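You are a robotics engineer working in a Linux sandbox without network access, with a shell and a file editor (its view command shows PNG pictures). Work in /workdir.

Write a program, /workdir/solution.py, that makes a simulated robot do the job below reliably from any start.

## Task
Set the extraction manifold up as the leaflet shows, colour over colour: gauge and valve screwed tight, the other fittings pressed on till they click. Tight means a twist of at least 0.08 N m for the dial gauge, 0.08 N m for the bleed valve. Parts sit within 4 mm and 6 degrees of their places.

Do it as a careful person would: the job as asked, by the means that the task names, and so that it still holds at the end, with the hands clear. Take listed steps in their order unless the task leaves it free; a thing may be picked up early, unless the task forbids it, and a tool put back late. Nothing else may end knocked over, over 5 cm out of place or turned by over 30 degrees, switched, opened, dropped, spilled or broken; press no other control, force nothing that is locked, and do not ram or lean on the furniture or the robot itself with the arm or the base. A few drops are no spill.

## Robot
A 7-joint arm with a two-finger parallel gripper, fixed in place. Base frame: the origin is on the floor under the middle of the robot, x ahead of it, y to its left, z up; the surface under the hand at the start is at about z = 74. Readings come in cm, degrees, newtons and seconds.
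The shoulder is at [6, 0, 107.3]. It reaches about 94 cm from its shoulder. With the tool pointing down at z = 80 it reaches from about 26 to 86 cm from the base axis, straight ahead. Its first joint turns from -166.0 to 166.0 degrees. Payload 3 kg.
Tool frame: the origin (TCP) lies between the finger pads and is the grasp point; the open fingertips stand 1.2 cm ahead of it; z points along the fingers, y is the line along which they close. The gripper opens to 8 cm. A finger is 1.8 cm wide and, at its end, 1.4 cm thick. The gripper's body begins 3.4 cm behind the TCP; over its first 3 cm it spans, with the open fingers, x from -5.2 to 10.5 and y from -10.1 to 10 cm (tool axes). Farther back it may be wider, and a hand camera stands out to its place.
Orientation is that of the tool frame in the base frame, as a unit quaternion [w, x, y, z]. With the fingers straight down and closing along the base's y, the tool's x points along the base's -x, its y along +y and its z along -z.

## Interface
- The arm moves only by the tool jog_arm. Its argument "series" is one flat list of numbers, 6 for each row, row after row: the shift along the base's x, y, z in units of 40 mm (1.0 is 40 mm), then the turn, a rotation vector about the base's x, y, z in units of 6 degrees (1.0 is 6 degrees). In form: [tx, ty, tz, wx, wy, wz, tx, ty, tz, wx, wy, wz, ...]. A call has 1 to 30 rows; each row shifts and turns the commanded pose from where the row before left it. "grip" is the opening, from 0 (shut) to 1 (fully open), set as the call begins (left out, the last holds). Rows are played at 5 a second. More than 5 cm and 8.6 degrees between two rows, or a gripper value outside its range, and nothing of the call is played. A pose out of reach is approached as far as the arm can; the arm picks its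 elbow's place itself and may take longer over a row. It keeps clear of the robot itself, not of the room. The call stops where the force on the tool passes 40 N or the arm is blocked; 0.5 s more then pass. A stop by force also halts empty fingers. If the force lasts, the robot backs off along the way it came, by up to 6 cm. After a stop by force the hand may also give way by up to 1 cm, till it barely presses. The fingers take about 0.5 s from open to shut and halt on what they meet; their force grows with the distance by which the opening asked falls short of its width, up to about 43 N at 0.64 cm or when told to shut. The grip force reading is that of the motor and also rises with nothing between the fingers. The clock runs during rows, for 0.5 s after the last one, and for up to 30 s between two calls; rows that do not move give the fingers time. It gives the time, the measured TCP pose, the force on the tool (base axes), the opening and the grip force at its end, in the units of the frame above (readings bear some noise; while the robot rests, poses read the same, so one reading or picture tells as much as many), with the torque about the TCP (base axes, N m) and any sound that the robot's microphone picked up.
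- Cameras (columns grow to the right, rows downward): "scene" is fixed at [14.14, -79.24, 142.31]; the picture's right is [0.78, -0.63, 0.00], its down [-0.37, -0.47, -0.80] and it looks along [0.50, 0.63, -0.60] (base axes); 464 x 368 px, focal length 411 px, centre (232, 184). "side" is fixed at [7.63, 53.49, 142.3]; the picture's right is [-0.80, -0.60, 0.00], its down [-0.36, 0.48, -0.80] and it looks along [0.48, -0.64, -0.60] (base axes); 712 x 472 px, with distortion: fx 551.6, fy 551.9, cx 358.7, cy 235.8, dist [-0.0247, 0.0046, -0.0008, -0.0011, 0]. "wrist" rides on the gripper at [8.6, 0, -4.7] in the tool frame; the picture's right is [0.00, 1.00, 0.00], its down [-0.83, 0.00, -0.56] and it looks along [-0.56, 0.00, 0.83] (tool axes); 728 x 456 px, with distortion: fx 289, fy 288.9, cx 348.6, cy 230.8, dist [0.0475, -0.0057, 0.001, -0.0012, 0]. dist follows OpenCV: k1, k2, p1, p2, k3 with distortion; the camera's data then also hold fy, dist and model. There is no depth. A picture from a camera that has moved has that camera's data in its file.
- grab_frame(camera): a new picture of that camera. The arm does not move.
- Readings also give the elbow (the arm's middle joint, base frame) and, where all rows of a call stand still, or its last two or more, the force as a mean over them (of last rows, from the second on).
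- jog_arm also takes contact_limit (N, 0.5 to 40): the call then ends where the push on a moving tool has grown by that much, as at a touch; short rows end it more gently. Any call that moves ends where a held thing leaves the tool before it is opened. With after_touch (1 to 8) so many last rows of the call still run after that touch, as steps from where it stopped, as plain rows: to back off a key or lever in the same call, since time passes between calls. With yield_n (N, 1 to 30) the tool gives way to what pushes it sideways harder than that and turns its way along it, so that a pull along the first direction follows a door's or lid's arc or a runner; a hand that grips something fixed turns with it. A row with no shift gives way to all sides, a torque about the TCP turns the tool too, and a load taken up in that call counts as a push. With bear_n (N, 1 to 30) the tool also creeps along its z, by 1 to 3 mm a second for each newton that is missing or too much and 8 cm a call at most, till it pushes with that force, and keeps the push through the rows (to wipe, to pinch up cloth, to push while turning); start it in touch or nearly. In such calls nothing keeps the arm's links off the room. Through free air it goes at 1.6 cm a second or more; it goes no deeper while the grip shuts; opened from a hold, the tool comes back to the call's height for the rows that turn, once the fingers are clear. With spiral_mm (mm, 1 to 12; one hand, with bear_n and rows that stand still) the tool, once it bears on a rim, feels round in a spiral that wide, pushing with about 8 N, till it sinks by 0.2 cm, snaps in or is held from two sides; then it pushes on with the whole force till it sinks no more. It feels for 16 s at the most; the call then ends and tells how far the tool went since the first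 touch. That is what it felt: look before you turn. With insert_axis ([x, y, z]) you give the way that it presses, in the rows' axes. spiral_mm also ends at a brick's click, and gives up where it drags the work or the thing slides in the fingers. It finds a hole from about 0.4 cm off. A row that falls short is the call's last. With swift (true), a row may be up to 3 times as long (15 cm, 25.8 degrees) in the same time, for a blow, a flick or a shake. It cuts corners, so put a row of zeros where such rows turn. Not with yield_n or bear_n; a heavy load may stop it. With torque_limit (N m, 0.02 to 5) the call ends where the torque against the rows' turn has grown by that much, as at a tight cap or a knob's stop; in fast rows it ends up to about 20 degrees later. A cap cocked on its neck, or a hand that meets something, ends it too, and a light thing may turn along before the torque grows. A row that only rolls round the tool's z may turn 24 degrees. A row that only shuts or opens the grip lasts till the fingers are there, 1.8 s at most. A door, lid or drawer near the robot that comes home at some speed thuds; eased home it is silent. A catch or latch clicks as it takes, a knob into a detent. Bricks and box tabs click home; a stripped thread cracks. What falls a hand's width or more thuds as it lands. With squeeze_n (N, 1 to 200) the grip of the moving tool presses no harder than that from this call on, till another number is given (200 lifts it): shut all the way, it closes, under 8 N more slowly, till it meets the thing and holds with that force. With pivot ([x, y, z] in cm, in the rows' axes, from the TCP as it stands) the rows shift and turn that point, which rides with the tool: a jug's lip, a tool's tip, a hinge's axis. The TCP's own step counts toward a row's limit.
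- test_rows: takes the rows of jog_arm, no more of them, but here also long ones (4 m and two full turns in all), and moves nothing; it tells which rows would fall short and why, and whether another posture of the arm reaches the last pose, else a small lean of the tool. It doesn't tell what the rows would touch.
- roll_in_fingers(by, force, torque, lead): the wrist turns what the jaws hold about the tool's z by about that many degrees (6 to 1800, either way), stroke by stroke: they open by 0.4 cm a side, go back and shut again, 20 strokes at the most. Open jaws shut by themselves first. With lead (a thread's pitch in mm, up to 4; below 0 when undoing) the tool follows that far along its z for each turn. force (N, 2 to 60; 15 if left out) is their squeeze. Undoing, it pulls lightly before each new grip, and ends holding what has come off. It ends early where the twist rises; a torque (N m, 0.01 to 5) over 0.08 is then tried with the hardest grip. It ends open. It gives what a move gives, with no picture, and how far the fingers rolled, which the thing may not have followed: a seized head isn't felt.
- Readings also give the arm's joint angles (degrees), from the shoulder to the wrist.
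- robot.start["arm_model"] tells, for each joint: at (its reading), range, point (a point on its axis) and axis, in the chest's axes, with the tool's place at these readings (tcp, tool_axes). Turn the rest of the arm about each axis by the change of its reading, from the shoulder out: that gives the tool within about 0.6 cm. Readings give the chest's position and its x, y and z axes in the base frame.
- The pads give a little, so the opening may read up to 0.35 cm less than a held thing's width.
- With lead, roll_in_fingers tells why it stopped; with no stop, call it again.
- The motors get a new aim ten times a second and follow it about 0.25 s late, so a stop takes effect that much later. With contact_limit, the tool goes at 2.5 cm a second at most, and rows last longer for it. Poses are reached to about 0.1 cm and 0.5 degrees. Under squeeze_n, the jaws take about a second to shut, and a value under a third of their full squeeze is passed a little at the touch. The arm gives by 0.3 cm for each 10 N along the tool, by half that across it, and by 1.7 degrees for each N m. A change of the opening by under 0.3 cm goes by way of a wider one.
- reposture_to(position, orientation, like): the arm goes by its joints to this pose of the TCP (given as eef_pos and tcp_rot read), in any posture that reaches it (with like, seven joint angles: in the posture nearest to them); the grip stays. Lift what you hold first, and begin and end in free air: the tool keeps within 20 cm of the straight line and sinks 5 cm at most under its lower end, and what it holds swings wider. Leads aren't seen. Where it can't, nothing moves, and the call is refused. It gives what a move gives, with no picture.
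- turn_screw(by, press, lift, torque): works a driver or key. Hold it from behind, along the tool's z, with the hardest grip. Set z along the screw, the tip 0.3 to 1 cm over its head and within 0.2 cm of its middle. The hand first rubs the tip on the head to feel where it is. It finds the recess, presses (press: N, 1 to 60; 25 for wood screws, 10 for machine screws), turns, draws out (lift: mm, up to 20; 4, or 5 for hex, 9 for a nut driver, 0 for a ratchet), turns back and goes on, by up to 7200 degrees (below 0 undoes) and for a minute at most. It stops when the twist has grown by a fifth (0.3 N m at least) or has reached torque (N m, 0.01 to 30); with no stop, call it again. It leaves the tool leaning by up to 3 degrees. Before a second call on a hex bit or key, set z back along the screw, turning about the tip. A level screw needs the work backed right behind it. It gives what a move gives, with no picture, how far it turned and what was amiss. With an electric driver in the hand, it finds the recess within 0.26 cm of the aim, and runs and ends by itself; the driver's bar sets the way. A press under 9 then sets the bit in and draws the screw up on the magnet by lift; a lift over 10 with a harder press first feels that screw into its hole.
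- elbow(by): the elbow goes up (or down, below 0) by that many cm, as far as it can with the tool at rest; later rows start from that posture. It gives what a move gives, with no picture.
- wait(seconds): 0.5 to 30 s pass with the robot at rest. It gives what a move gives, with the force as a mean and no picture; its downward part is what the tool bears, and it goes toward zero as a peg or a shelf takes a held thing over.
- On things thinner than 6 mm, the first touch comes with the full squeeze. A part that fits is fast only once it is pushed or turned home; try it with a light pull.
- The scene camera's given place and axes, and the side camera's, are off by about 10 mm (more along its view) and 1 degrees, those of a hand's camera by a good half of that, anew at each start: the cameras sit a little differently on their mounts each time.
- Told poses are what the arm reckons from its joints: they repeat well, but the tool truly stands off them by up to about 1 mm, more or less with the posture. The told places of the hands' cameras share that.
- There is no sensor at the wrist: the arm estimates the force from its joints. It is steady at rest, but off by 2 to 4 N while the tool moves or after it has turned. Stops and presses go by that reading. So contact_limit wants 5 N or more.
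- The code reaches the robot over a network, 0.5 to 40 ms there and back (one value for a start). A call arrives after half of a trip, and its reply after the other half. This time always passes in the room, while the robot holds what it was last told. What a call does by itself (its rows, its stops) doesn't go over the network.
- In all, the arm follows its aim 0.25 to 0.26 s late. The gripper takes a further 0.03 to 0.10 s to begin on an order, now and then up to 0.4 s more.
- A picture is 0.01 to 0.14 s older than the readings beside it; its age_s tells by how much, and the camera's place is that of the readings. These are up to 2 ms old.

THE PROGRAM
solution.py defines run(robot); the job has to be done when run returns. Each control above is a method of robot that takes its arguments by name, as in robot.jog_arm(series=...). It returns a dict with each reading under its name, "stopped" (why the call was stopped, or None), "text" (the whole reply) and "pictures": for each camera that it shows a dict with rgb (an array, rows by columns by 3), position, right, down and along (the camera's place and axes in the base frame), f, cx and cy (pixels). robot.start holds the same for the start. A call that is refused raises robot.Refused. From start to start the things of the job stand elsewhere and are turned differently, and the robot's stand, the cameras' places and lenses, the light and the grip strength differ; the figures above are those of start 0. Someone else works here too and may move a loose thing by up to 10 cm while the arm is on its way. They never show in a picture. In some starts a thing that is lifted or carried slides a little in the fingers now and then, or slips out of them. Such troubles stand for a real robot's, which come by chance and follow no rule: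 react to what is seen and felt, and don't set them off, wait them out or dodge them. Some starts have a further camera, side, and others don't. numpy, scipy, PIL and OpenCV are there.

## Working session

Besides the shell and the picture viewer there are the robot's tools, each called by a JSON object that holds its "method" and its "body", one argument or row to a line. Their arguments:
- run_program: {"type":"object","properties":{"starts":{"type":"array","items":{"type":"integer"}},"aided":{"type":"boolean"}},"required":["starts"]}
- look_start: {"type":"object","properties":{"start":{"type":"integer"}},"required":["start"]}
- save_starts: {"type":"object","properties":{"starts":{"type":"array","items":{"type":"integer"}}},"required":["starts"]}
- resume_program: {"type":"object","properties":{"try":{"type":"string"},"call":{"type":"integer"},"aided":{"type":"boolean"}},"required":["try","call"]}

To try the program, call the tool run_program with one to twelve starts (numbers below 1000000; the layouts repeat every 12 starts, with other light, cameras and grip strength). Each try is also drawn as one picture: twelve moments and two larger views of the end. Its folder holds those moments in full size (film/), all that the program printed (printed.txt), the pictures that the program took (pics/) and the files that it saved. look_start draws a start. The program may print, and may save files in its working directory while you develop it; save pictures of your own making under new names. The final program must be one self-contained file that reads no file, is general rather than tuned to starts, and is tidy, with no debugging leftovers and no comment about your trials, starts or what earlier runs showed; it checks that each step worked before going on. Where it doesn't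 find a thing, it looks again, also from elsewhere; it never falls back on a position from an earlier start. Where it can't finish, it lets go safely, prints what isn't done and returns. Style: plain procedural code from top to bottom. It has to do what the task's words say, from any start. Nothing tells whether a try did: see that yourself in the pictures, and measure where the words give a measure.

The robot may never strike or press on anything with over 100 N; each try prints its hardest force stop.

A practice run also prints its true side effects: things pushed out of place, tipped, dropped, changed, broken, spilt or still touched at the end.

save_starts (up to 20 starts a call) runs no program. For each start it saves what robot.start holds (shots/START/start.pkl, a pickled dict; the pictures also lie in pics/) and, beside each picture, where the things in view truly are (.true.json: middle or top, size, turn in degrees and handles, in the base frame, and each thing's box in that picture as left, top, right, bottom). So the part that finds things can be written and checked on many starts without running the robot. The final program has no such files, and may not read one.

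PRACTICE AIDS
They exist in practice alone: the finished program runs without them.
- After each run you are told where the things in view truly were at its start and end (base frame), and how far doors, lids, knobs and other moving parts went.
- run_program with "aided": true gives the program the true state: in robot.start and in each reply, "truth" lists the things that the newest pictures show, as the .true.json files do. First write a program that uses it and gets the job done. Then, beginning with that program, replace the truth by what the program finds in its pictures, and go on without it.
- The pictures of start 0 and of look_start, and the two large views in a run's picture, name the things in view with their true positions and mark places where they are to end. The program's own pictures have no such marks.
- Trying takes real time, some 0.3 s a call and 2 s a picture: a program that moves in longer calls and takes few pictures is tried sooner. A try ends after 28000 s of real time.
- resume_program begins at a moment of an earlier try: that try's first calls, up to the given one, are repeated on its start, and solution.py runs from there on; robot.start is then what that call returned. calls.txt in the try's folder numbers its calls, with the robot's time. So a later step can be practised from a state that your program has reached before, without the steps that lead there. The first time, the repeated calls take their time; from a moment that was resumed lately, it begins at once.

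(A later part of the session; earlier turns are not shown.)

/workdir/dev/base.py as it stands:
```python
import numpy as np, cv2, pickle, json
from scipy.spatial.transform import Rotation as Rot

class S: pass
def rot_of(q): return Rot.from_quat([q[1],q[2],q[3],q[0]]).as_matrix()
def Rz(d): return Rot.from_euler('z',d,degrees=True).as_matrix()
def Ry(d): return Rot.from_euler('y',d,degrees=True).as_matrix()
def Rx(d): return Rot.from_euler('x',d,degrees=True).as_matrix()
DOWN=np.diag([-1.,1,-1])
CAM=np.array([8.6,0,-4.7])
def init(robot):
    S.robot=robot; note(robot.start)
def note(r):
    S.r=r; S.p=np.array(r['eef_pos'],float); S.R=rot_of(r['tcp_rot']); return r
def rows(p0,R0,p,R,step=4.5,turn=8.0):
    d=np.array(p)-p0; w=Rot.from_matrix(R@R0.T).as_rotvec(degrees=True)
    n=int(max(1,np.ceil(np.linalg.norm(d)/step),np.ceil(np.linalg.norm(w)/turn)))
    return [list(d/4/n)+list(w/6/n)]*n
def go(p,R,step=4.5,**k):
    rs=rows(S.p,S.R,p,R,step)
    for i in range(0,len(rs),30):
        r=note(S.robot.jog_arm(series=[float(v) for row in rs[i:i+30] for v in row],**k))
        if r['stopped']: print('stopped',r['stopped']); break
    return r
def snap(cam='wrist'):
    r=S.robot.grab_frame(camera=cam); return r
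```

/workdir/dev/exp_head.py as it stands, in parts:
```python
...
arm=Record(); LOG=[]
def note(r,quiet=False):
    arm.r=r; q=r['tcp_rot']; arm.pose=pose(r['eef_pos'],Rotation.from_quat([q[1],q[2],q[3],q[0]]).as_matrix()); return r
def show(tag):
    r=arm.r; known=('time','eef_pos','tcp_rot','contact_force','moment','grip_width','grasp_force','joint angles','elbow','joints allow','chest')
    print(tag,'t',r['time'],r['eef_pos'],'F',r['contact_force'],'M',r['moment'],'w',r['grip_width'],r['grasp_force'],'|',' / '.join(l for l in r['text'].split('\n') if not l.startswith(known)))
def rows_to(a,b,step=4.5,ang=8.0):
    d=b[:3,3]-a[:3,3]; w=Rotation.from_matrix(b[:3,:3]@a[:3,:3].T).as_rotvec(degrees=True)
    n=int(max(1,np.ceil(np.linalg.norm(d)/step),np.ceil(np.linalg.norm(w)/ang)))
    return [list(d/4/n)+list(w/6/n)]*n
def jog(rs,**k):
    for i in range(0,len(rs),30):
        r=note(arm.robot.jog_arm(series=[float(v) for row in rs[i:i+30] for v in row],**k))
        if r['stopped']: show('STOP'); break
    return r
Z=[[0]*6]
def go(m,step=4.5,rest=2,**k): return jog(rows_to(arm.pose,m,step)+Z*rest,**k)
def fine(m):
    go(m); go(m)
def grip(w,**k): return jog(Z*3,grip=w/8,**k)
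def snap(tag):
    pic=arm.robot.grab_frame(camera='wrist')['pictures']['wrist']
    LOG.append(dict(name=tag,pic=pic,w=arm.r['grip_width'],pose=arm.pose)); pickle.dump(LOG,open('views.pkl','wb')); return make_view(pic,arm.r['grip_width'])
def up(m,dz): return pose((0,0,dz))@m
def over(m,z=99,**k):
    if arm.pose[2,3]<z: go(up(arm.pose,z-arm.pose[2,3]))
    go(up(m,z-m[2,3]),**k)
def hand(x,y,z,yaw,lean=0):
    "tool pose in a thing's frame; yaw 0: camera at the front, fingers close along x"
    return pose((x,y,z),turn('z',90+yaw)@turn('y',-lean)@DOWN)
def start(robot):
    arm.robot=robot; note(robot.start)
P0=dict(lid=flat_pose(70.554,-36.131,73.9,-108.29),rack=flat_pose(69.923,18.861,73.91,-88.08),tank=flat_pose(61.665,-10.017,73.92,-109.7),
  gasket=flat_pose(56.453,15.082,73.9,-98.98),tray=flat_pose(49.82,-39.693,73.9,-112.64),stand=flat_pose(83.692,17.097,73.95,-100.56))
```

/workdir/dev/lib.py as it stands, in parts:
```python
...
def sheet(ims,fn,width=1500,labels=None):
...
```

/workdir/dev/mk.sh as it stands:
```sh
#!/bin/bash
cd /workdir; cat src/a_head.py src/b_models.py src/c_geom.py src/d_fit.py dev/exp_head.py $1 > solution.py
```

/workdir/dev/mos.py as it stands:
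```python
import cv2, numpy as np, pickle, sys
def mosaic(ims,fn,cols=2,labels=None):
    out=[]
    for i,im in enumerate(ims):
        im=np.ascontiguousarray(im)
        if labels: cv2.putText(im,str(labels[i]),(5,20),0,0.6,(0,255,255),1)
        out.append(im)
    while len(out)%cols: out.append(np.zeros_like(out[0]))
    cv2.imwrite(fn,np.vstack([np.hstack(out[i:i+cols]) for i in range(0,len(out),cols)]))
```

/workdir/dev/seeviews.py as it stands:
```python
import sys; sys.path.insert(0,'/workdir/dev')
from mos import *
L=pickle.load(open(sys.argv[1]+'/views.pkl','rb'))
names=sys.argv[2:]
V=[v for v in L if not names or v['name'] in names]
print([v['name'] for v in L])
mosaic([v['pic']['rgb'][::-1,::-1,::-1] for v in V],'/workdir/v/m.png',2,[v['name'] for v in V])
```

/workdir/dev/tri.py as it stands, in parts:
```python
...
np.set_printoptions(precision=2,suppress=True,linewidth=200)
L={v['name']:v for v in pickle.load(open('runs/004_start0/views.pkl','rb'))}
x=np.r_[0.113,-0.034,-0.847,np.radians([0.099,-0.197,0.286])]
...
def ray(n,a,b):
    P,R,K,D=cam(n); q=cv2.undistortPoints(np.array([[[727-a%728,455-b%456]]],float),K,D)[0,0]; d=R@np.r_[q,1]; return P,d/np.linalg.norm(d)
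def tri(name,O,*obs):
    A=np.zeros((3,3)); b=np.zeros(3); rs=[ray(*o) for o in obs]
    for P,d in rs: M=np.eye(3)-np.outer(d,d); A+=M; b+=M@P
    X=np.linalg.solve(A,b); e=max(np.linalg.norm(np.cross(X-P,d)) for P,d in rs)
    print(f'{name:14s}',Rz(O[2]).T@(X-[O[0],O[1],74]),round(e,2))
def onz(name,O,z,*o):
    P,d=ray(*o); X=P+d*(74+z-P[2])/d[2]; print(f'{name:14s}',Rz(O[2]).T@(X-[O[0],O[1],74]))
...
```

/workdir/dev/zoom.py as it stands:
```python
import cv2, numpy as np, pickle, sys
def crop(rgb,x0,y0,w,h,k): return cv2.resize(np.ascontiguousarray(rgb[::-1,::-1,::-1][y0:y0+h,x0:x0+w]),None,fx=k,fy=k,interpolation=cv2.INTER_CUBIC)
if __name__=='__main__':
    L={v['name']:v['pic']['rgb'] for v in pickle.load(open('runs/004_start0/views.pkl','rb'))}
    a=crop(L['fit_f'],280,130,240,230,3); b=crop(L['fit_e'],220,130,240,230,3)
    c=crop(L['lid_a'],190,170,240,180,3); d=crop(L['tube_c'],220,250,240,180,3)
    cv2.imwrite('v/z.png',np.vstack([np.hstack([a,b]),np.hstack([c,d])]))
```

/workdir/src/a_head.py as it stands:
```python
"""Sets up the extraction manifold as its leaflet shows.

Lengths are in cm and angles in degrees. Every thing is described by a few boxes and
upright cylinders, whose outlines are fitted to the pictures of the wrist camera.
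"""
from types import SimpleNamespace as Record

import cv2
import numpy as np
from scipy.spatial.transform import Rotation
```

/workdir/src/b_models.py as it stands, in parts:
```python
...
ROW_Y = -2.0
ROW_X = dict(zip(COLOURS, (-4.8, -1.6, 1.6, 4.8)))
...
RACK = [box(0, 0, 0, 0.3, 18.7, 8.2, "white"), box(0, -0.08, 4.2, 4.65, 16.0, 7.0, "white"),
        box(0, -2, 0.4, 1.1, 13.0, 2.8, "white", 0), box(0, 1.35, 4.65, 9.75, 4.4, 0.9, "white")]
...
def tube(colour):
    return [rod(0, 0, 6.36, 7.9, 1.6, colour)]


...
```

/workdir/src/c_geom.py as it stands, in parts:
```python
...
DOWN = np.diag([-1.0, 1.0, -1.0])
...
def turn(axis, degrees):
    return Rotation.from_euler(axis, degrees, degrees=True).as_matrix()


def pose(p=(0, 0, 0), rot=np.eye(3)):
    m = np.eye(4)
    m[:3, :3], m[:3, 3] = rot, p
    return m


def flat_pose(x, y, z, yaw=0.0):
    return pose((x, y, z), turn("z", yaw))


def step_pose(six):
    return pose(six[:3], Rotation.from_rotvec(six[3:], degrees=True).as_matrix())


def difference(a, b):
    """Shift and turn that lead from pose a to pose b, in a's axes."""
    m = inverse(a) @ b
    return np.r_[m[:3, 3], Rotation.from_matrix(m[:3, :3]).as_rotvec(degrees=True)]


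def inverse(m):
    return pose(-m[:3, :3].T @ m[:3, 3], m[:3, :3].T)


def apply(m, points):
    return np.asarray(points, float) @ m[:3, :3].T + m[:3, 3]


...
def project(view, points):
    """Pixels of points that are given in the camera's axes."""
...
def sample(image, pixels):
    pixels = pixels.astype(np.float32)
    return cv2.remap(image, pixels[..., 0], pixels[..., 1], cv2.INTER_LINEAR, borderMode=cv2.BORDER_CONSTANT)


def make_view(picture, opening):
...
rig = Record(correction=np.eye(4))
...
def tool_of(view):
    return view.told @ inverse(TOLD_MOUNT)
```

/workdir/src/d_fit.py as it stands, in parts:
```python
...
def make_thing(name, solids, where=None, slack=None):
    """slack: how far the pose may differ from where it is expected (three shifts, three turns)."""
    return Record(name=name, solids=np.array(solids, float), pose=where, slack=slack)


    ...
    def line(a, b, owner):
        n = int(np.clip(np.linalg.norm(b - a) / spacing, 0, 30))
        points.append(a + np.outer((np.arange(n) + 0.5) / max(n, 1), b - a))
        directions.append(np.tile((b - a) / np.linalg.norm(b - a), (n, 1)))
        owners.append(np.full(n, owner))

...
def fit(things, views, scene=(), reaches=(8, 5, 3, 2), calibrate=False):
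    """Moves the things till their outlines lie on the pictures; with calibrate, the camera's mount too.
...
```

```bash
cd /workdir; cat $(ls -d runs/* | tail -1)/printed.txt | head -32
```

```text
[-0.005 -0.023 -0.06  -0.104  0.347  0.003] [ 0.037 -0.023 -0.05  -0.121  0.263 -0.018] [-1.8, -1.0, 1.2]
[-0.005  0.007 -0.03  -0.038  0.253 -0.091] [ 0.022  0.003 -0.019 -0.133  0.201 -0.089] [-2.3, -1.3, 1.7]
x steps
[-0.045  0.007 -0.04  -0.038  0.253 -0.091] [-0.008  0.003 -0.029 -0.132  0.208 -0.09 ] [-2.1, -1.5, 1.6]
[ 0.025 -0.023 -0.01  -0.038  0.253 -0.091] [ 0.053 -0.008 -0.039 -0.126  0.221 -0.107] [-2.2, -0.1, 1.6]
[-0.005 -0.033  0.    -0.038  0.253 -0.091] [ 0.023 -0.008 -0.039 -0.126  0.219 -0.109] [-1.9, -0.5, 2.0]
[-0.035 -0.033 -0.01  -0.038  0.253 -0.091] [-0.007 -0.008 -0.039 -0.126  0.221 -0.107] [-1.7, -0.6, 1.9]
[ 0.005 -0.013  0.    -0.038  0.253 -0.091] [ 0.064  0.002  0.    -0.135  0.207 -0.108] [-2.1, -0.8, 1.2]
[-0.025 -0.013  0.    -0.038  0.253 -0.091] [ 0.035  0.001  0.001 -0.136  0.202 -0.109] [-2.2, -0.7, 1.5]
back
[ 0.005 -0.013  0.    -0.038  0.253 -0.091] [ 0.054  0.002  0.    -0.135  0.207 -0.108] [-1.6, -1.0, 1.2]
[ 0.025 -0.013  0.    -0.038  0.253 -0.091] [ 0.084  0.002  0.    -0.135  0.207 -0.108] [-1.7, -1.1, 1.2]
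[ 0.055 -0.013  0.    -0.038  0.253 -0.091] [ 0.114  0.002  0.    -0.135  0.207 -0.108] [-2.0, -1.4, 1.0]
[ 0.045  0.057  0.01  -0.038  0.253 -0.091] [ 0.074  0.061  0.019 -0.146  0.197 -0.098] [-1.8, 0.5, 0.7]
[-0.005 -0.043  0.04  -0.038  0.253 -0.091] [ 0.036 -0.038  0.012 -0.132  0.193 -0.112] [-1.7, 0.6, 1.5]
[ 0.035 -0.043  0.03  -0.038  0.253 -0.091] [ 0.075 -0.028  0.001 -0.132  0.198 -0.111] [-2.2, 0.8, 1.5]
y steps
[ 0.035 -0.083  0.04  -0.038  0.253 -0.091] [ 0.075 -0.068  0.001 -0.132  0.198 -0.111] [-2.1, 0.8, 1.6]
[ 0.005  0.027  0.02  -0.038  0.253 -0.091] [ 0.071  0.042  0.02  -0.138  0.209 -0.089] [-1.8, -0.6, 2.1]
[ 0.005 -0.023  0.01  -0.038  0.253 -0.091] [ 0.072 -0.008  0.01  -0.136  0.213 -0.095] [-1.8, -0.7, 2.5]
[ 0.005 -0.063  0.02  -0.038  0.253 -0.091] [ 0.072 -0.048  0.01  -0.136  0.213 -0.095] [-1.6, -0.8, 2.2]
[ 0.065 -0.023  0.    -0.038  0.253 -0.091] [ 0.132 -0.018 -0.01  -0.139  0.214 -0.094] [-2.7, -0.8, 2.5]
down
[ 0.035  0.027 -0.02  -0.038  0.253 -0.091] [ 0.094  0.023 -0.038 -0.117  0.223 -0.116] [-1.8, -0.9, 0.5]
[-0.025 -0.063  0.04  -0.038  0.253 -0.091] [ 0.002 -0.037  0.012 -0.126  0.209 -0.091] [-2.4, -0.6, 1.7]
[ 0.015 -0.023  0.04  -0.038  0.253 -0.091] [ 0.055 -0.019  0.021 -0.14   0.19  -0.102] [-3.0, -0.8, 1.5]
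repeat
[ 0.005  0.027  0.03  -0.104  0.347 -0.091]  [-2.5, -0.2, 1.4]
[ 0.015 -0.043 -0.01  -0.038  0.253 -0.091]  [-2.4, -0.4, 0.9]
[-0.085 -0.023  0.    -0.066  0.094  0.003] [-0.029 -0.009 -0.035 -0.166  0.037 -0.059] [-1.7, -0.8, 2.2]
[ 0.005 -0.073  0.04  -0.16   0.028 -0.091]  [-2.8, -0.3, 1.4]
[ 0.005 -0.013 -0.04  -0.066  0.094 -0.091]  [-2.1, -0.4, 0.6]
```

```bash
cd /workdir; cat > dev/tri2.py <<'EOF'
from tri import *
import tri as T
T.x[:]=np.r_[0.195,-0.084,-0.83,np.radians([0.05,-0.296,0.312])]
O=(0,0,0)
tri('BL',O,('tank_b',258,675),('tank_a',959,168),('tube_a',1300,272),('tube_b',580,754),('lid_top',68,207))
tri('BR',O,('lid_a',1109,146),('lid_top',418,119),('lid_b',380,662),('lid_d',262,1128))
onz('backfoot',O,0,'tube_top',421,122)
P,d=ray('tank_b',211,463); print('TL',[P+d*t for t in (45,50,55)])
P,d=ray('tank_b',469,473); print('TR',[P+d*t for t in (45,50,55)])
EOF
cd dev; sed -i "s#'runs/004#'/workdir/runs/004#" tri.py; python3 tri2.py; cd ..; python3 - <<'EOF'
import cv2, numpy as np, pickle
import sys; sys.path.insert(0,'dev')
from lib import *
# leaflet's lower left corner in all layouts: draw ortho views from the side camera
ims=[]
for s in range(12):
    d=pickle.load(open(f'shots/{s}/start.pkl','rb'))
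    v=make_view(d['pictures']['scene'],8)
    xs,ys=np.meshgrid(np.arange(105,30,-0.25),np.arange(35,-55,-0.25),indexing='ij')
    im=sample(v.image,project(v,apply(inverse(v.told),np.stack([xs,ys,0*xs+74],-1))))
    im=np.clip(im[...,::-1],0,255).astype(np.uint8).copy()
    for x in (80,90): cv2.line(im,(0,(105-x)*4),(360,(105-x)*4),(0,0,255),1)
    for y in (0,-40): cv2.line(im,((35-y)*4,0),((35-y)*4,300),(0,0,255),1)
    ims.append(im)
sheet(ims,'v/o.png',1440,list(range(12)))
EOF
ls runs/005_start0/film; python3 -c "
import cv2,numpy as np
ims=[]
for s,(x,y) in {4:(480,0),6:(420,0),7:(310,0),0:(330,50)}.items():
    im=cv2.imread(f'/workdir/shots/{s}/pics/000_side.png')[y:y+170,x:x+170]; ims.append(cv2.resize(im,None,fx=2.2,fy=2.2,interpolation=cv2.INTER_CUBIC))
cv2.imwrite('/workdir/v/z.png',np.hstack(ims))"
```

```text
BL             [82.58  1.5   0.43] 0.15
BR             [ 82.71 -40.48   0.29] 0.1
backfoot       [101.77   1.55   0.  ]
TL [array([86.22,  0.76, 99.52]), array([91.19,  1.11, 99.91]), array([ 96.16,   1.47, 100.31])]
TR [array([ 78.5 , -27.83,  98.84]), array([ 82.61, -30.65,  99.16]), array([ 86.73, -33.47,  99.47])]
00_0s.png
01_5s.png
02_5s.png
03_11s.png
04_16s.png
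05_22s.png
06_22s.png
07_32s.png
08_37s.png
09_44s.png
10_44s.png
11_45s.png
```

View /workdir/v/o.png

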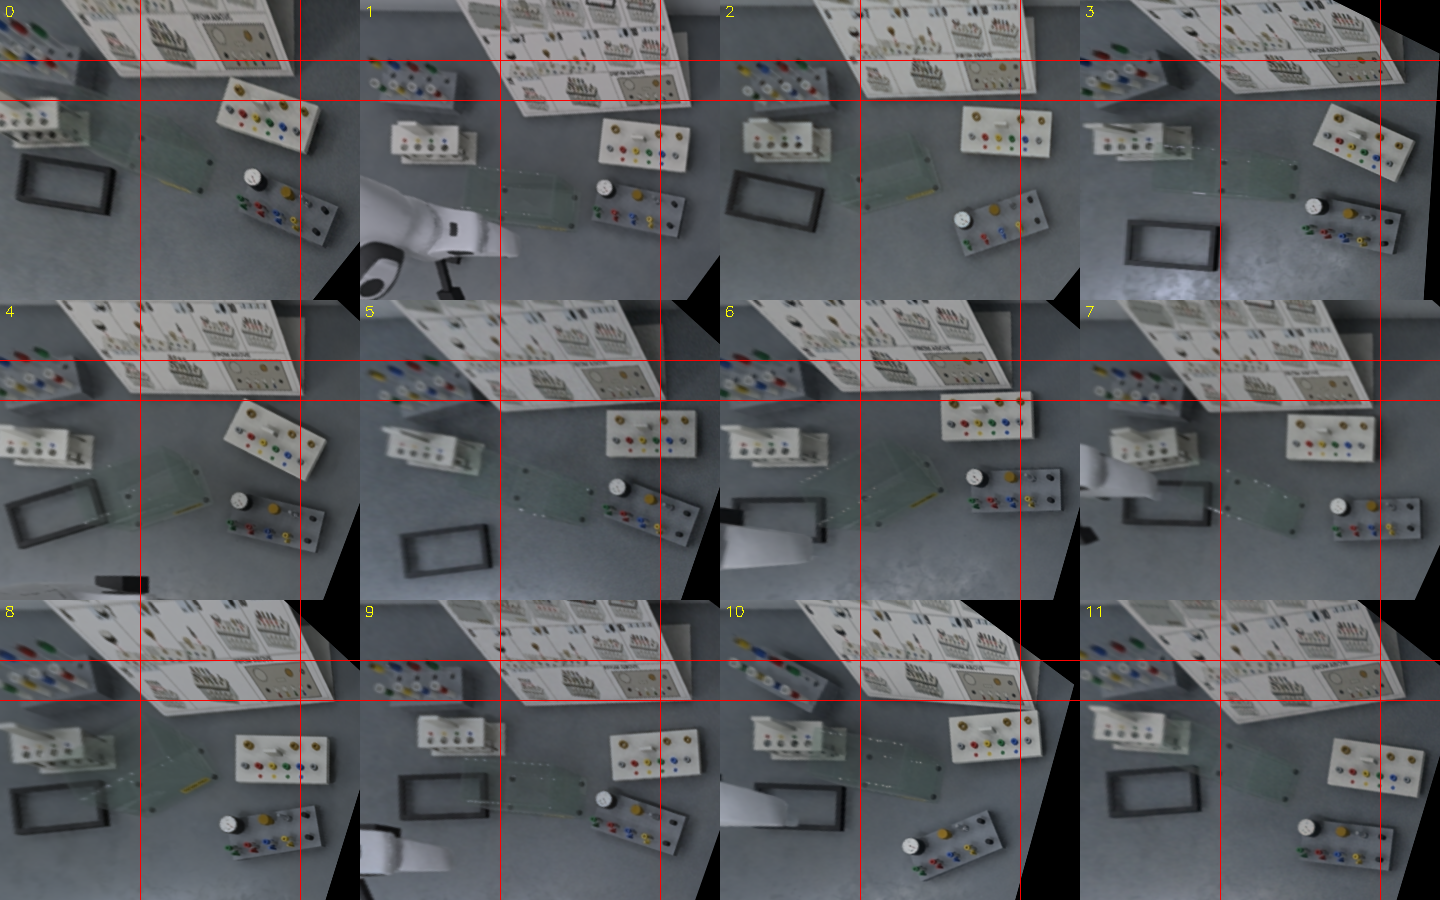

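View /workdir/v/z.png

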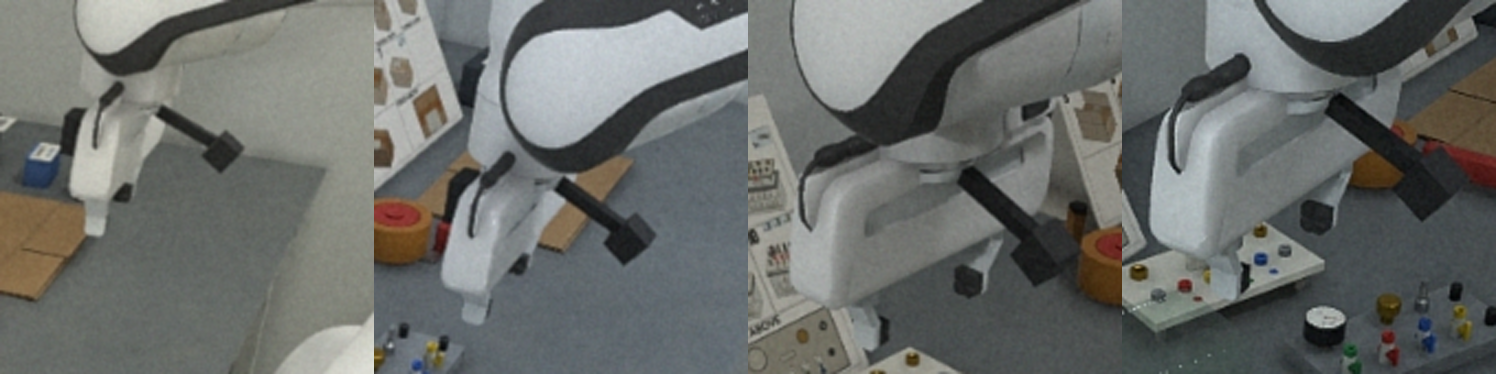

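```bash
cd /workdir; python3 - <<'EOF'
s=open('dev/exp_head.py').read()
s=s.replace("def go(m,step=4.5,rest=2,**k): return jog(rows_to(arm.pose,m,step)+Z*rest,**k)\ndef fine(m):\n    go(m); go(m)\n",
"""def go(m,step=4.5,rest=1,**k):
    r=jog(rows_to(arm.aim,m,step)+Z*rest,**k)
    arm.aim=arm.pose if r['stopped'] else m@step_pose(0.3*difference(m,arm.pose))
    return r
def special(r,tag):
    note(r); arm.aim=arm.pose; show(tag)
""").replace("arm.robot=robot; note(robot.start)","arm.robot=robot; note(robot.start); arm.aim=arm.pose; np.set_printoptions(precision=2,suppress=True,linewidth=200); rig.correction=step_pose(np.r_[0.195,-0.084,-0.83,0.05,-0.296,0.312])").replace("if arm.pose[2,3]<z: go(up(arm.pose,z-arm.pose[2,3]))","if arm.aim[2,3]<z: go(up(arm.aim,z-arm.aim[2,3]))")
s=s.replace("'elbow','joints allow','chest')","'elbow','joints allow','chest','mean force')").replace("if r['stopped']: show('STOP'); break","if r['stopped']: break")
open('dev/exp_head.py','w').write(s)
EOF
cat > dev/e3.py <<'EOF'
def run(robot):
    start(robot)
    rack=make_thing('rack',RACK,P0['tank']@flat_pose(0,0,1.0),(1,1,0.1,0.1,0.1,3))
    go(P0['tank']@hand(0,0,19,0)); fit([rack],[snap('rack')]); print('rack',difference(P0['tank'],rack.pose),rack.support)
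    for c,x,lean,flip,yaw in [('green',6.6,0,0,90),('red',2.2,4,0,90),('blue',-2.2,10,180,90),('yellow',-6.6,15,0,90)]:
        t=P0['stand']@flat_pose(x,2.4,0.6,15+flip)
        g=hand(0,0,7.9,0,-lean if flip else lean); m=t@g
        over(m,97,grip=2.8/8); go(up(m,4)); snap(c+'_pre'); go(m,1.5); show(c+' at'); print(difference(m,arm.pose),arm.r['joint angles'])
        grip(0,squeeze_n=20); show('grip'); snap(c+'_grip'); go(up(m,3.5),1.0); show('lift')
        d=rack.pose@flat_pose(ROW_X[c],ROW_Y,0.3,yaw)@g
        over(d,97); go(up(d,5.5),2); snap(c+'_over'); show('over')
        go(up(d,-0.5),0.3,contact_limit=6); show('down'); print('   ',difference(d@inverse(g),arm.pose@inverse(g))); snap(c+'_down')
        go(up(arm.aim,0.15)); grip(2.3); show('open'); go(up(arm.aim,4),1.0); show('up'); snap(c+'_after')
EOF
dev/mk.sh dev/e3.py
```

```text
(no output)
```

{"method": "resume_program", "body": {
  "try": "runs/005_start0",
  "call": 40
}}

```text
start 0: the program ran to its end; ended at 141 s after 74 calls; force stops 0; side effects: none; picture: runs/007_start0/film.png
truly, at the start (base frame, cm): manifold tank middle [61.6, -10.0, 79.7], turned -110.0 degrees; collection rack middle [69.9, 18.8, 78.9], turned -88.0 degrees; tank gasket middle [56.4, 15.0, 74.5], turned -99.0 degrees; manifold lid middle [70.5, -36.2, 77.0], turned -108.0 degrees; red banded tube middle [85.6, 14.4, 78.9], turned -101.0 degrees; yellow banded tube middle [87.2, 23.1, 78.9], turned -101.0 degrees; green banded tube middle [84.8, 10.1, 78.9], turned -101.0 degrees; blue banded tube middle [86.4, 18.8, 78.9], turned -101.0 degrees; dial gauge middle [55.3, -33.6, 77.1], turned -113.0 degrees; bleed valve middle [52.3, -40.8, 76.9], turned -113.0 degrees; hose nipple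 middle [50.6, -44.8, 77.4], turned -113.0 degrees; port stopper middle [43.9, -46.8, 76.5], turned -113.0 degrees; port stopper middle [48.9, -48.9, 76.5], turned -113.0 degrees; red stopcock middle [48.6, -34.5, 77.2], turned -113.0 degrees; yellow stopcock middle [45.2, -42.6, 77.2], turned -113.0 degrees; green stopcock middle [50.3, -30.4, 77.2], turned -113.0 degrees
truly, at the end (base frame, cm): manifold tank middle [61.4, -10.0, 79.7], turned -110.0 degrees; collection rack middle [61.6, -10.1, 79.9], turned -110.0 degrees; tank gasket middle [56.4, 15.0, 74.5], turned -99.0 degrees; manifold lid middle [70.5, -36.2, 77.0], turned -108.0 degrees; red banded tube middle [61.3, -5.2, 80.4], turned -18.0 degrees; yellow banded tube middle [60.2, -7.8, 79.7], turned -38.0 degrees; green banded tube middle [59.1, -10.9, 79.7], turned -38.0 degrees; blue banded tube middle [58.1, -13.9, 79.7], turned 142.0 degrees; dial gauge middle [55.3, -33.6, 77.1], turned -113.0 degrees; bleed valve middle [52.3, -40.8, 76.9], turned -113.0 degrees; hose nipple middle [50.6, -44.8, 77.4], turned -113.0 degrees; port stopper middle [43.9, -46.8, 76.5], turned -113.0 degrees; port stopper middle [48.9, -48.9, 76.5], turned -113.0 degrees; red stopcock middle [48.6, -34.5, 77.2], turned -113.0 degrees; yellow stopcock middle [45.2, -42.6, 77.2], turned -113.0 degrees; green stopcock middle [50.3, -30.4, 77.2], turned -113.0 degrees
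2.47] F [2.0, 1.0, -2.7] M [0.1, 0.13, 0.01] w 1.51 16.2 | 
lift t 79.6 [85.62, 14.5, 85.93] F [1.8, 1.0, -2.1] M [0.01, 0.0, -0.09] w 1.51 16.6 | 
over t 85.3 [61.37, -4.85, 88.59] F [0.4, 0.0, -0.7] M [0.04, -0.1, 0.01] w 1.51 16.9 | 
down t 87.3 [61.45, -4.83, 87.05] F [-0.3, 0.5, 0.8] M [-0.08, -0.1, 0.17] w 1.51 16.5 | stopped in row 7: the force on the tool changed by as much as was asked; the commanded pose now lies on the row's line, as far along as the tool got
    [ 0.07  0.03  3.93 -0.03 -0.12 -0.07]
open t 89.7 [61.39, -4.84, 87.2] F [-0.4, -0.4, -0.3] M [0.06, -0.21, 0.1] w 2.31 0.1 | 
up t 91.2 [61.37, -4.84, 91.18] F [0.3, 1.9, -1.5] M [-0.33, 0.08, -0.12] w 2.31 0.0 | 
blue at t 99.2 [86.43, 18.87, 82.44] F [-2.1, -0.4, 0.5] M [-0.09, -0.3, 0.1] w 2.81 0.0 | 
[-0.02 -0.05  0.01 -0.14 -0.25 -0.06] [5.6, 69.7, 16.3, 47.6, -20.1, 55.0, -164.0]
grip t 100.9 [86.43, 18.87, 82.45] F [-1.7, -0.6, 0.2] M [-0.07, -0.27, 0.11] w 1.51 16.8 | 
lift t 102.5 [86.46, 18.79, 85.95] F [-1.1, 0.7, 0.3] M [-0.29, -0.34, 0.03] w 1.51 17.6 | 
over t 109.3 [58.25, -13.9, 88.6] F [-0.7, 0.5, -1.4] M [-0.17, -0.2, -0.05] w 1.51 16.8 | 
down t 113.0 [58.3, -13.92, 84.7] F [0.7, -1.8, 2.5] M [0.26, 0.3, 0.0] w 1.51 17.4 | stopped in row 15: the force on the tool changed by as much as was asked; the commanded pose now lies on the row's line, as far along as the tool got
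    [ 0.05 -0.01  1.59 -0.15  0.19 -0.13]
open t 115.4 [58.49, -14.0, 84.97] F [6.2, -1.9, 3.0] M [0.11, 0.2, -0.08] w 2.23 0.0 | 
up t 116.9 [58.26, -13.89, 88.81] F [1.3, 0.0, 1.2] M [0.15, 0.13, 0.05] w 2.31 0.1 | 
yellow at t 124.1 [87.26, 23.12, 82.51] F [1.9, -0.7, -0.7] M [0.39, 0.31, 0.01] w 2.81 0.0 | 
[-0.01 -0.03 -0.06  0.11  0.06 -0.08] [17.6, 71.4, -2.6, 44.5, -1.1, 49.5, 13.2]
grip t 125.9 [87.33, 23.19, 82.49] F [1.4, 1.0, 1.0] M [0.18, 0.29, 0.03] w 1.51 16.2 | 
lift t 127.5 [87.29, 23.12, 85.9] F [1.6, -0.3, -1.2] M [0.25, 0.35, 0.01] w 1.51 17.1 | 
over t 133.4 [60.38, -7.83, 88.61] F [-0.3, -0.4, 1.2] M [-0.15, 0.12, 0.0] w 1.51 17.0 | 
down t 137.0 [60.45, -7.86, 84.73] F [0.5, 0.2, 1.6] M [0.12, 0.16, 0.18] w 1.51 17.3 | stopped in row 15: the force on the tool changed by as much as was asked; the commanded pose now lies on the row's line, as far along as the tool got
    [ 0.05  0.05  1.61  0.02  0.37 -0.09]
open t 139.2 [60.63, -7.91, 85.02] F [7.9, -1.2, 1.4] M [0.09, 0.2, 0.07] w 2.23 0.1 | 
up t 140.7 [60.41, -7.83, 88.94] F [2.1, 1.4, -1.6] M [0.0, 0.28, 0.18] w 2.31 0.1 |
```

```bash
cd /workdir; d=$(ls -d runs/* | tail -1); echo $d; head -30 $d/printed.txt | cut -c1-260;  python3 dev/seeviews.py $d green_pre green_grip green_over blue_pre blue_over yellow_over yellow_down yellow_after
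```

```text
runs/007_start0
rack [0.01 0.04 1.   0.03 0.01 0.45] 0.8936170212765957
green at t 52.5 [84.89, 10.19, 82.42] F [1.1, 1.2, -1.0] M [-0.08, 0.07, -0.22] w 2.81 0.0 | 
[-0.05  0.02  0.03 -0.12  0.11  0.08] [9.4, 68.1, -4.5, 46.4, 4.7, 65.7, 1.6]
grip t 54.2 [84.89, 10.2, 82.41] F [1.2, 1.6, -0.6] M [-0.12, 0.09, -0.22] w 1.51 17.7 | 
lift t 55.8 [84.86, 10.19, 85.97] F [0.7, 0.9, -0.3] M [0.02, 0.07, -0.27] w 1.51 17.2 | 
over t 61.5 [59.32, -10.85, 88.59] F [-1.4, 0.0, 0.8] M [0.02, -0.02, -0.22] w 1.51 16.9 | 
down t 65.3 [59.45, -10.9, 84.69] F [0.3, 0.3, 0.1] M [-0.05, -0.15, 0.04] w 1.51 17.0 | stopped in row 15: the force on the tool changed by as much as was asked; the commanded pose now lies on the row's line, as far along as the tool got
    [ 0.17  0.06  1.58  0.09 -0.04  0.03]
open t 67.6 [59.51, -10.94, 85.01] F [4.6, -0.9, 0.0] M [0.02, -0.01, -0.01] w 2.24 0.1 | 
up t 69.2 [59.34, -10.89, 88.85] F [0.8, 0.5, -1.5] M [0.12, 0.02, -0.06] w 2.31 0.1 | 
red at t 76.0 [85.6, 14.49, 82.46] F [1.3, 0.8, -3.5] M [0.13, 0.14, -0.08] w 2.81 0.0 | 
[ 0.05 -0.   -0.01 -0.18 -0.02  0.2 ] [12.2, 68.4, -3.9, 46.8, 3.9, 60.9, 4.9]
grip t 77.9 [85.59, 14.5, 82.47] F [2.0, 1.0, -2.7] M [0.1, 0.13, 0.01] w 1.51 16.2 | 
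lift t 79.6 [85.62, 14.5, 85.93] F [1.8, 1.0, -2.1] M [0.01, 0.0, -0.09] w 1.51 16.6 | 
over t 85.3 [61.37, -4.85, 88.59] F [0.4, 0.0, -0.7] M [0.04, -0.1, 0.01] w 1.51 16.9 | 
down t 87.3 [61.45, -4.83, 87.05] F [-0.3, 0.5, 0.8] M [-0.08, -0.1, 0.17] w 1.51 16.5 | stopped in row 7: the force on the tool changed by as much as was asked; the commanded pose now lies on the row's line, as far along as the tool got
    [ 0.07  0.03  3.93 -0.03 -0.12 -0.07]
open t 89.7 [61.39, -4.84, 87.2] F [-0.4, -0.4, -0.3] M [0.06, -0.21, 0.1] w 2.31 0.1 | 
up t 91.2 [61.37, -4.84, 91.18] F [0.3, 1.9, -1.5] M [-0.33, 0.08, -0.12] w 2.31 0.0 | 
blue at t 99.2 [86.43, 18.87, 82.44] F [-2.1, -0.4, 0.5] M [-0.09, -0.3, 0.1] w 2.81 0.0 | 
[-0.02 -0.05  0.01 -0.14 -0.25 -0.06] [5.6, 69.7, 16.3, 47.6, -20.1, 55.0, -164.0]
grip t 100.9 [86.43, 18.87, 82.45] F [-1.7, -0.6, 0.2] M [-0.07, -0.27, 0.11] w 1.51 16.8 | 
lift t 102.5 [86.46, 18.79, 85.95] F [-1.1, 0.7, 0.3] M [-0.29, -0.34, 0.03] w 1.51 17.6 | 
over t 109.3 [58.25, -13.9, 88.6] F [-0.7, 0.5, -1.4] M [-0.17, -0.2, -0.05] w 1.51 16.8 | 
down t 113.0 [58.3, -13.92, 84.7] F [0.7, -1.8, 2.5] M [0.26, 0.3, 0.0] w 1.51 17.4 | stopped in row 15: the force on the tool changed by as much as was asked; the commanded pose now lies on the row's line, as far along as the tool got
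    [ 0.05 -0.01  1.59 -0.15  0.19 -0.13]
open t 115.4 [58.49, -14.0, 84.97] F [6.2, -1.9, 3.0] M [0.11, 0.2, -0.08] w 2.23 0.0 | 
up t 116.9 [58.26, -13.89, 88.81] F [1.3, 0.0, 1.2] M [0.15, 0.13, 0.05] w 2.31 0.1 | 
yellow at t 124.1 [87.26, 23.12, 82.51] F [1.9, -0.7, -0.7] M [0.39, 0.31, 0.01] w 2.81 0.0 | 
[-0.01 -0.03 -0.06  0.11  0.06 -0.08] [17.6, 71.4, -2.6, 44.5, -1.1, 49.5, 13.2]
['rack', 'green_pre', 'green_grip', 'green_over', 'green_down', 'green_after', 'red_pre', 'red_grip', 'red_over', 'red_down', 'red_after', 'blue_pre', 'blue_grip', 'blue_over', 'blue_down', 'blue_after', 'yellow_pre', 'yellow_grip', 'yellow_over', 'yellow_down', 'yellow_after']
```

View /workdir/v/m.png

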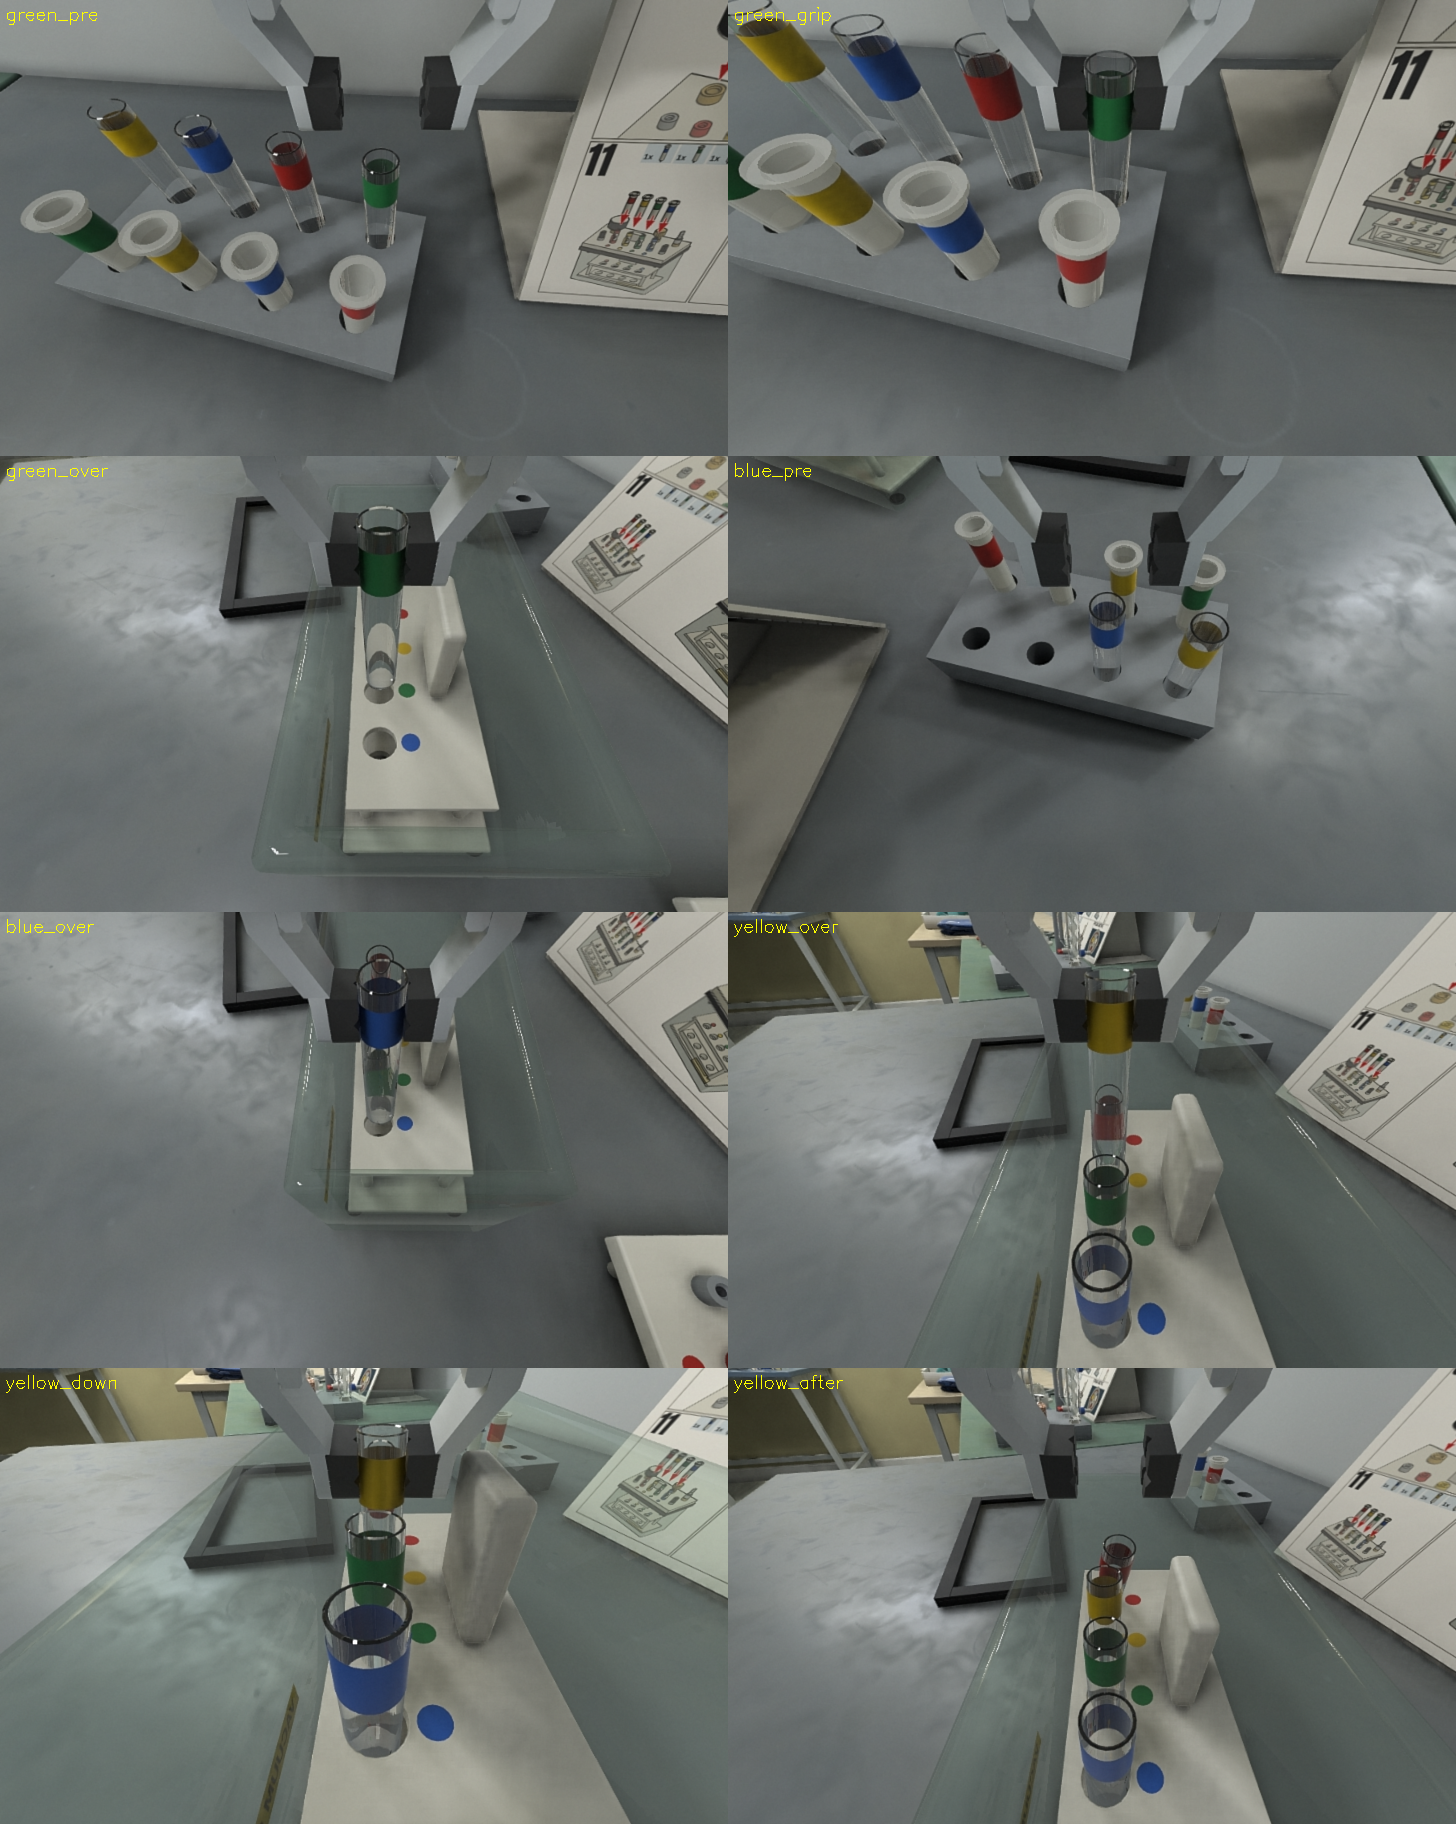

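```bash
cd /workdir; cat > dev/a1.py <<'EOF'
import sys; sys.path.insert(0,'dev')
from lib import *
from zoom import crop
rig.correction=step_pose(np.r_[0.195,-0.084,-0.83,0.05,-0.296,0.312])
L={v['name']:v for v in pickle.load(open('runs/007_start0/views.pkl','rb'))}
tank=flat_pose(61.665,-10.017,73.92,-109.7)
rack=make_thing('rack',RACK,tank@flat_pose(0,0,1.0),(1,1,0.1,0.1,0.1,3))
for n,v in L.items():
    if n.endswith(('pre','grip')): continue
    V=make_view(v['pic'],v['w']); fit([rack],[V],reaches=(5,3,2)); out=[n,difference(tank,rack.pose),rack.support.round(2)]
    if n.endswith(('over','down')):
        c=n.split('_')[0]; lean=dict(green=0,red=4,blue=-10,yellow=15)[c]
        g=pose((0,0,7.9),turn('z',90)@turn('y',-lean)@DOWN); e=tool_of(V)@inverse(g)
        t=make_thing('t',tube(c),e,(0.3,0.3,0.3,0.3,0.3,1)); fit([t],[V],reaches=(8,5,3,2)); out+=[difference(e,t.pose),t.support.round(2)]
    print(*out)
sheet([crop(L[n]['pic']['rgb'],310,30,130,250,2.8) for n in ['red_over','red_down','red_after','green_over']],'v/z.png')
EOF
python3 dev/a1.py
```

```text
rack [0.009 0.042 0.996 0.029 0.006 0.457] 0.89
green_over [0.006 0.046 0.965 0.086 0.011 0.453] 0.7 [-0.034 -0.244  0.158  0.04  -0.005  0.   ] 1.0
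green_down [0.016 0.112 0.996 0.086 0.023 0.144] 0.69 [-0.038 -0.237  0.153  0.039 -0.005  0.   ] 1.0
green_after [ 0.066  0.009  0.984  0.116  0.031 -0.358] 0.87
red_over [ 0.029  0.006  1.004  0.168  0.041 -0.378] 0.76 [-0.035  0.001 -0.     0.    -0.005 -0.   ] 0.5
red_down [ 0.034 -0.     1.01   0.164  0.033 -0.397] 0.72 [-0.04   0.002  0.003 -0.    -0.005 -0.   ] 0.5
red_after [ 0.014  0.021  0.978  0.213  0.037 -0.389] 0.84
blue_over [ 0.03   0.027  0.932  0.219  0.051 -0.382] 0.59 [-0.033  0.013  0.015 -0.002 -0.004 -0.   ] 0.55
blue_down [ 0.021  0.042  1.01   0.217  0.078 -0.369] 0.65 [-0.041  0.013  0.008 -0.001 -0.005 -0.   ] 0.55
blue_after [ 0.027 -0.031  0.96   0.227  0.11  -0.472] 0.78
yellow_over [ 0.041 -0.053  1.018  0.223  0.086 -0.561] 0.55 [-0.018 -0.01  -0.023  0.002 -0.002 -0.   ] 0.36
yellow_down [ 0.061 -0.038  1.005  0.209  0.063 -0.633] 0.41 [-0.069 -0.009 -0.019  0.001 -0.01  -0.   ] 0.23
yellow_after [ 0.035 -0.055  1.001  0.199  0.048 -0.468] 0.59
```

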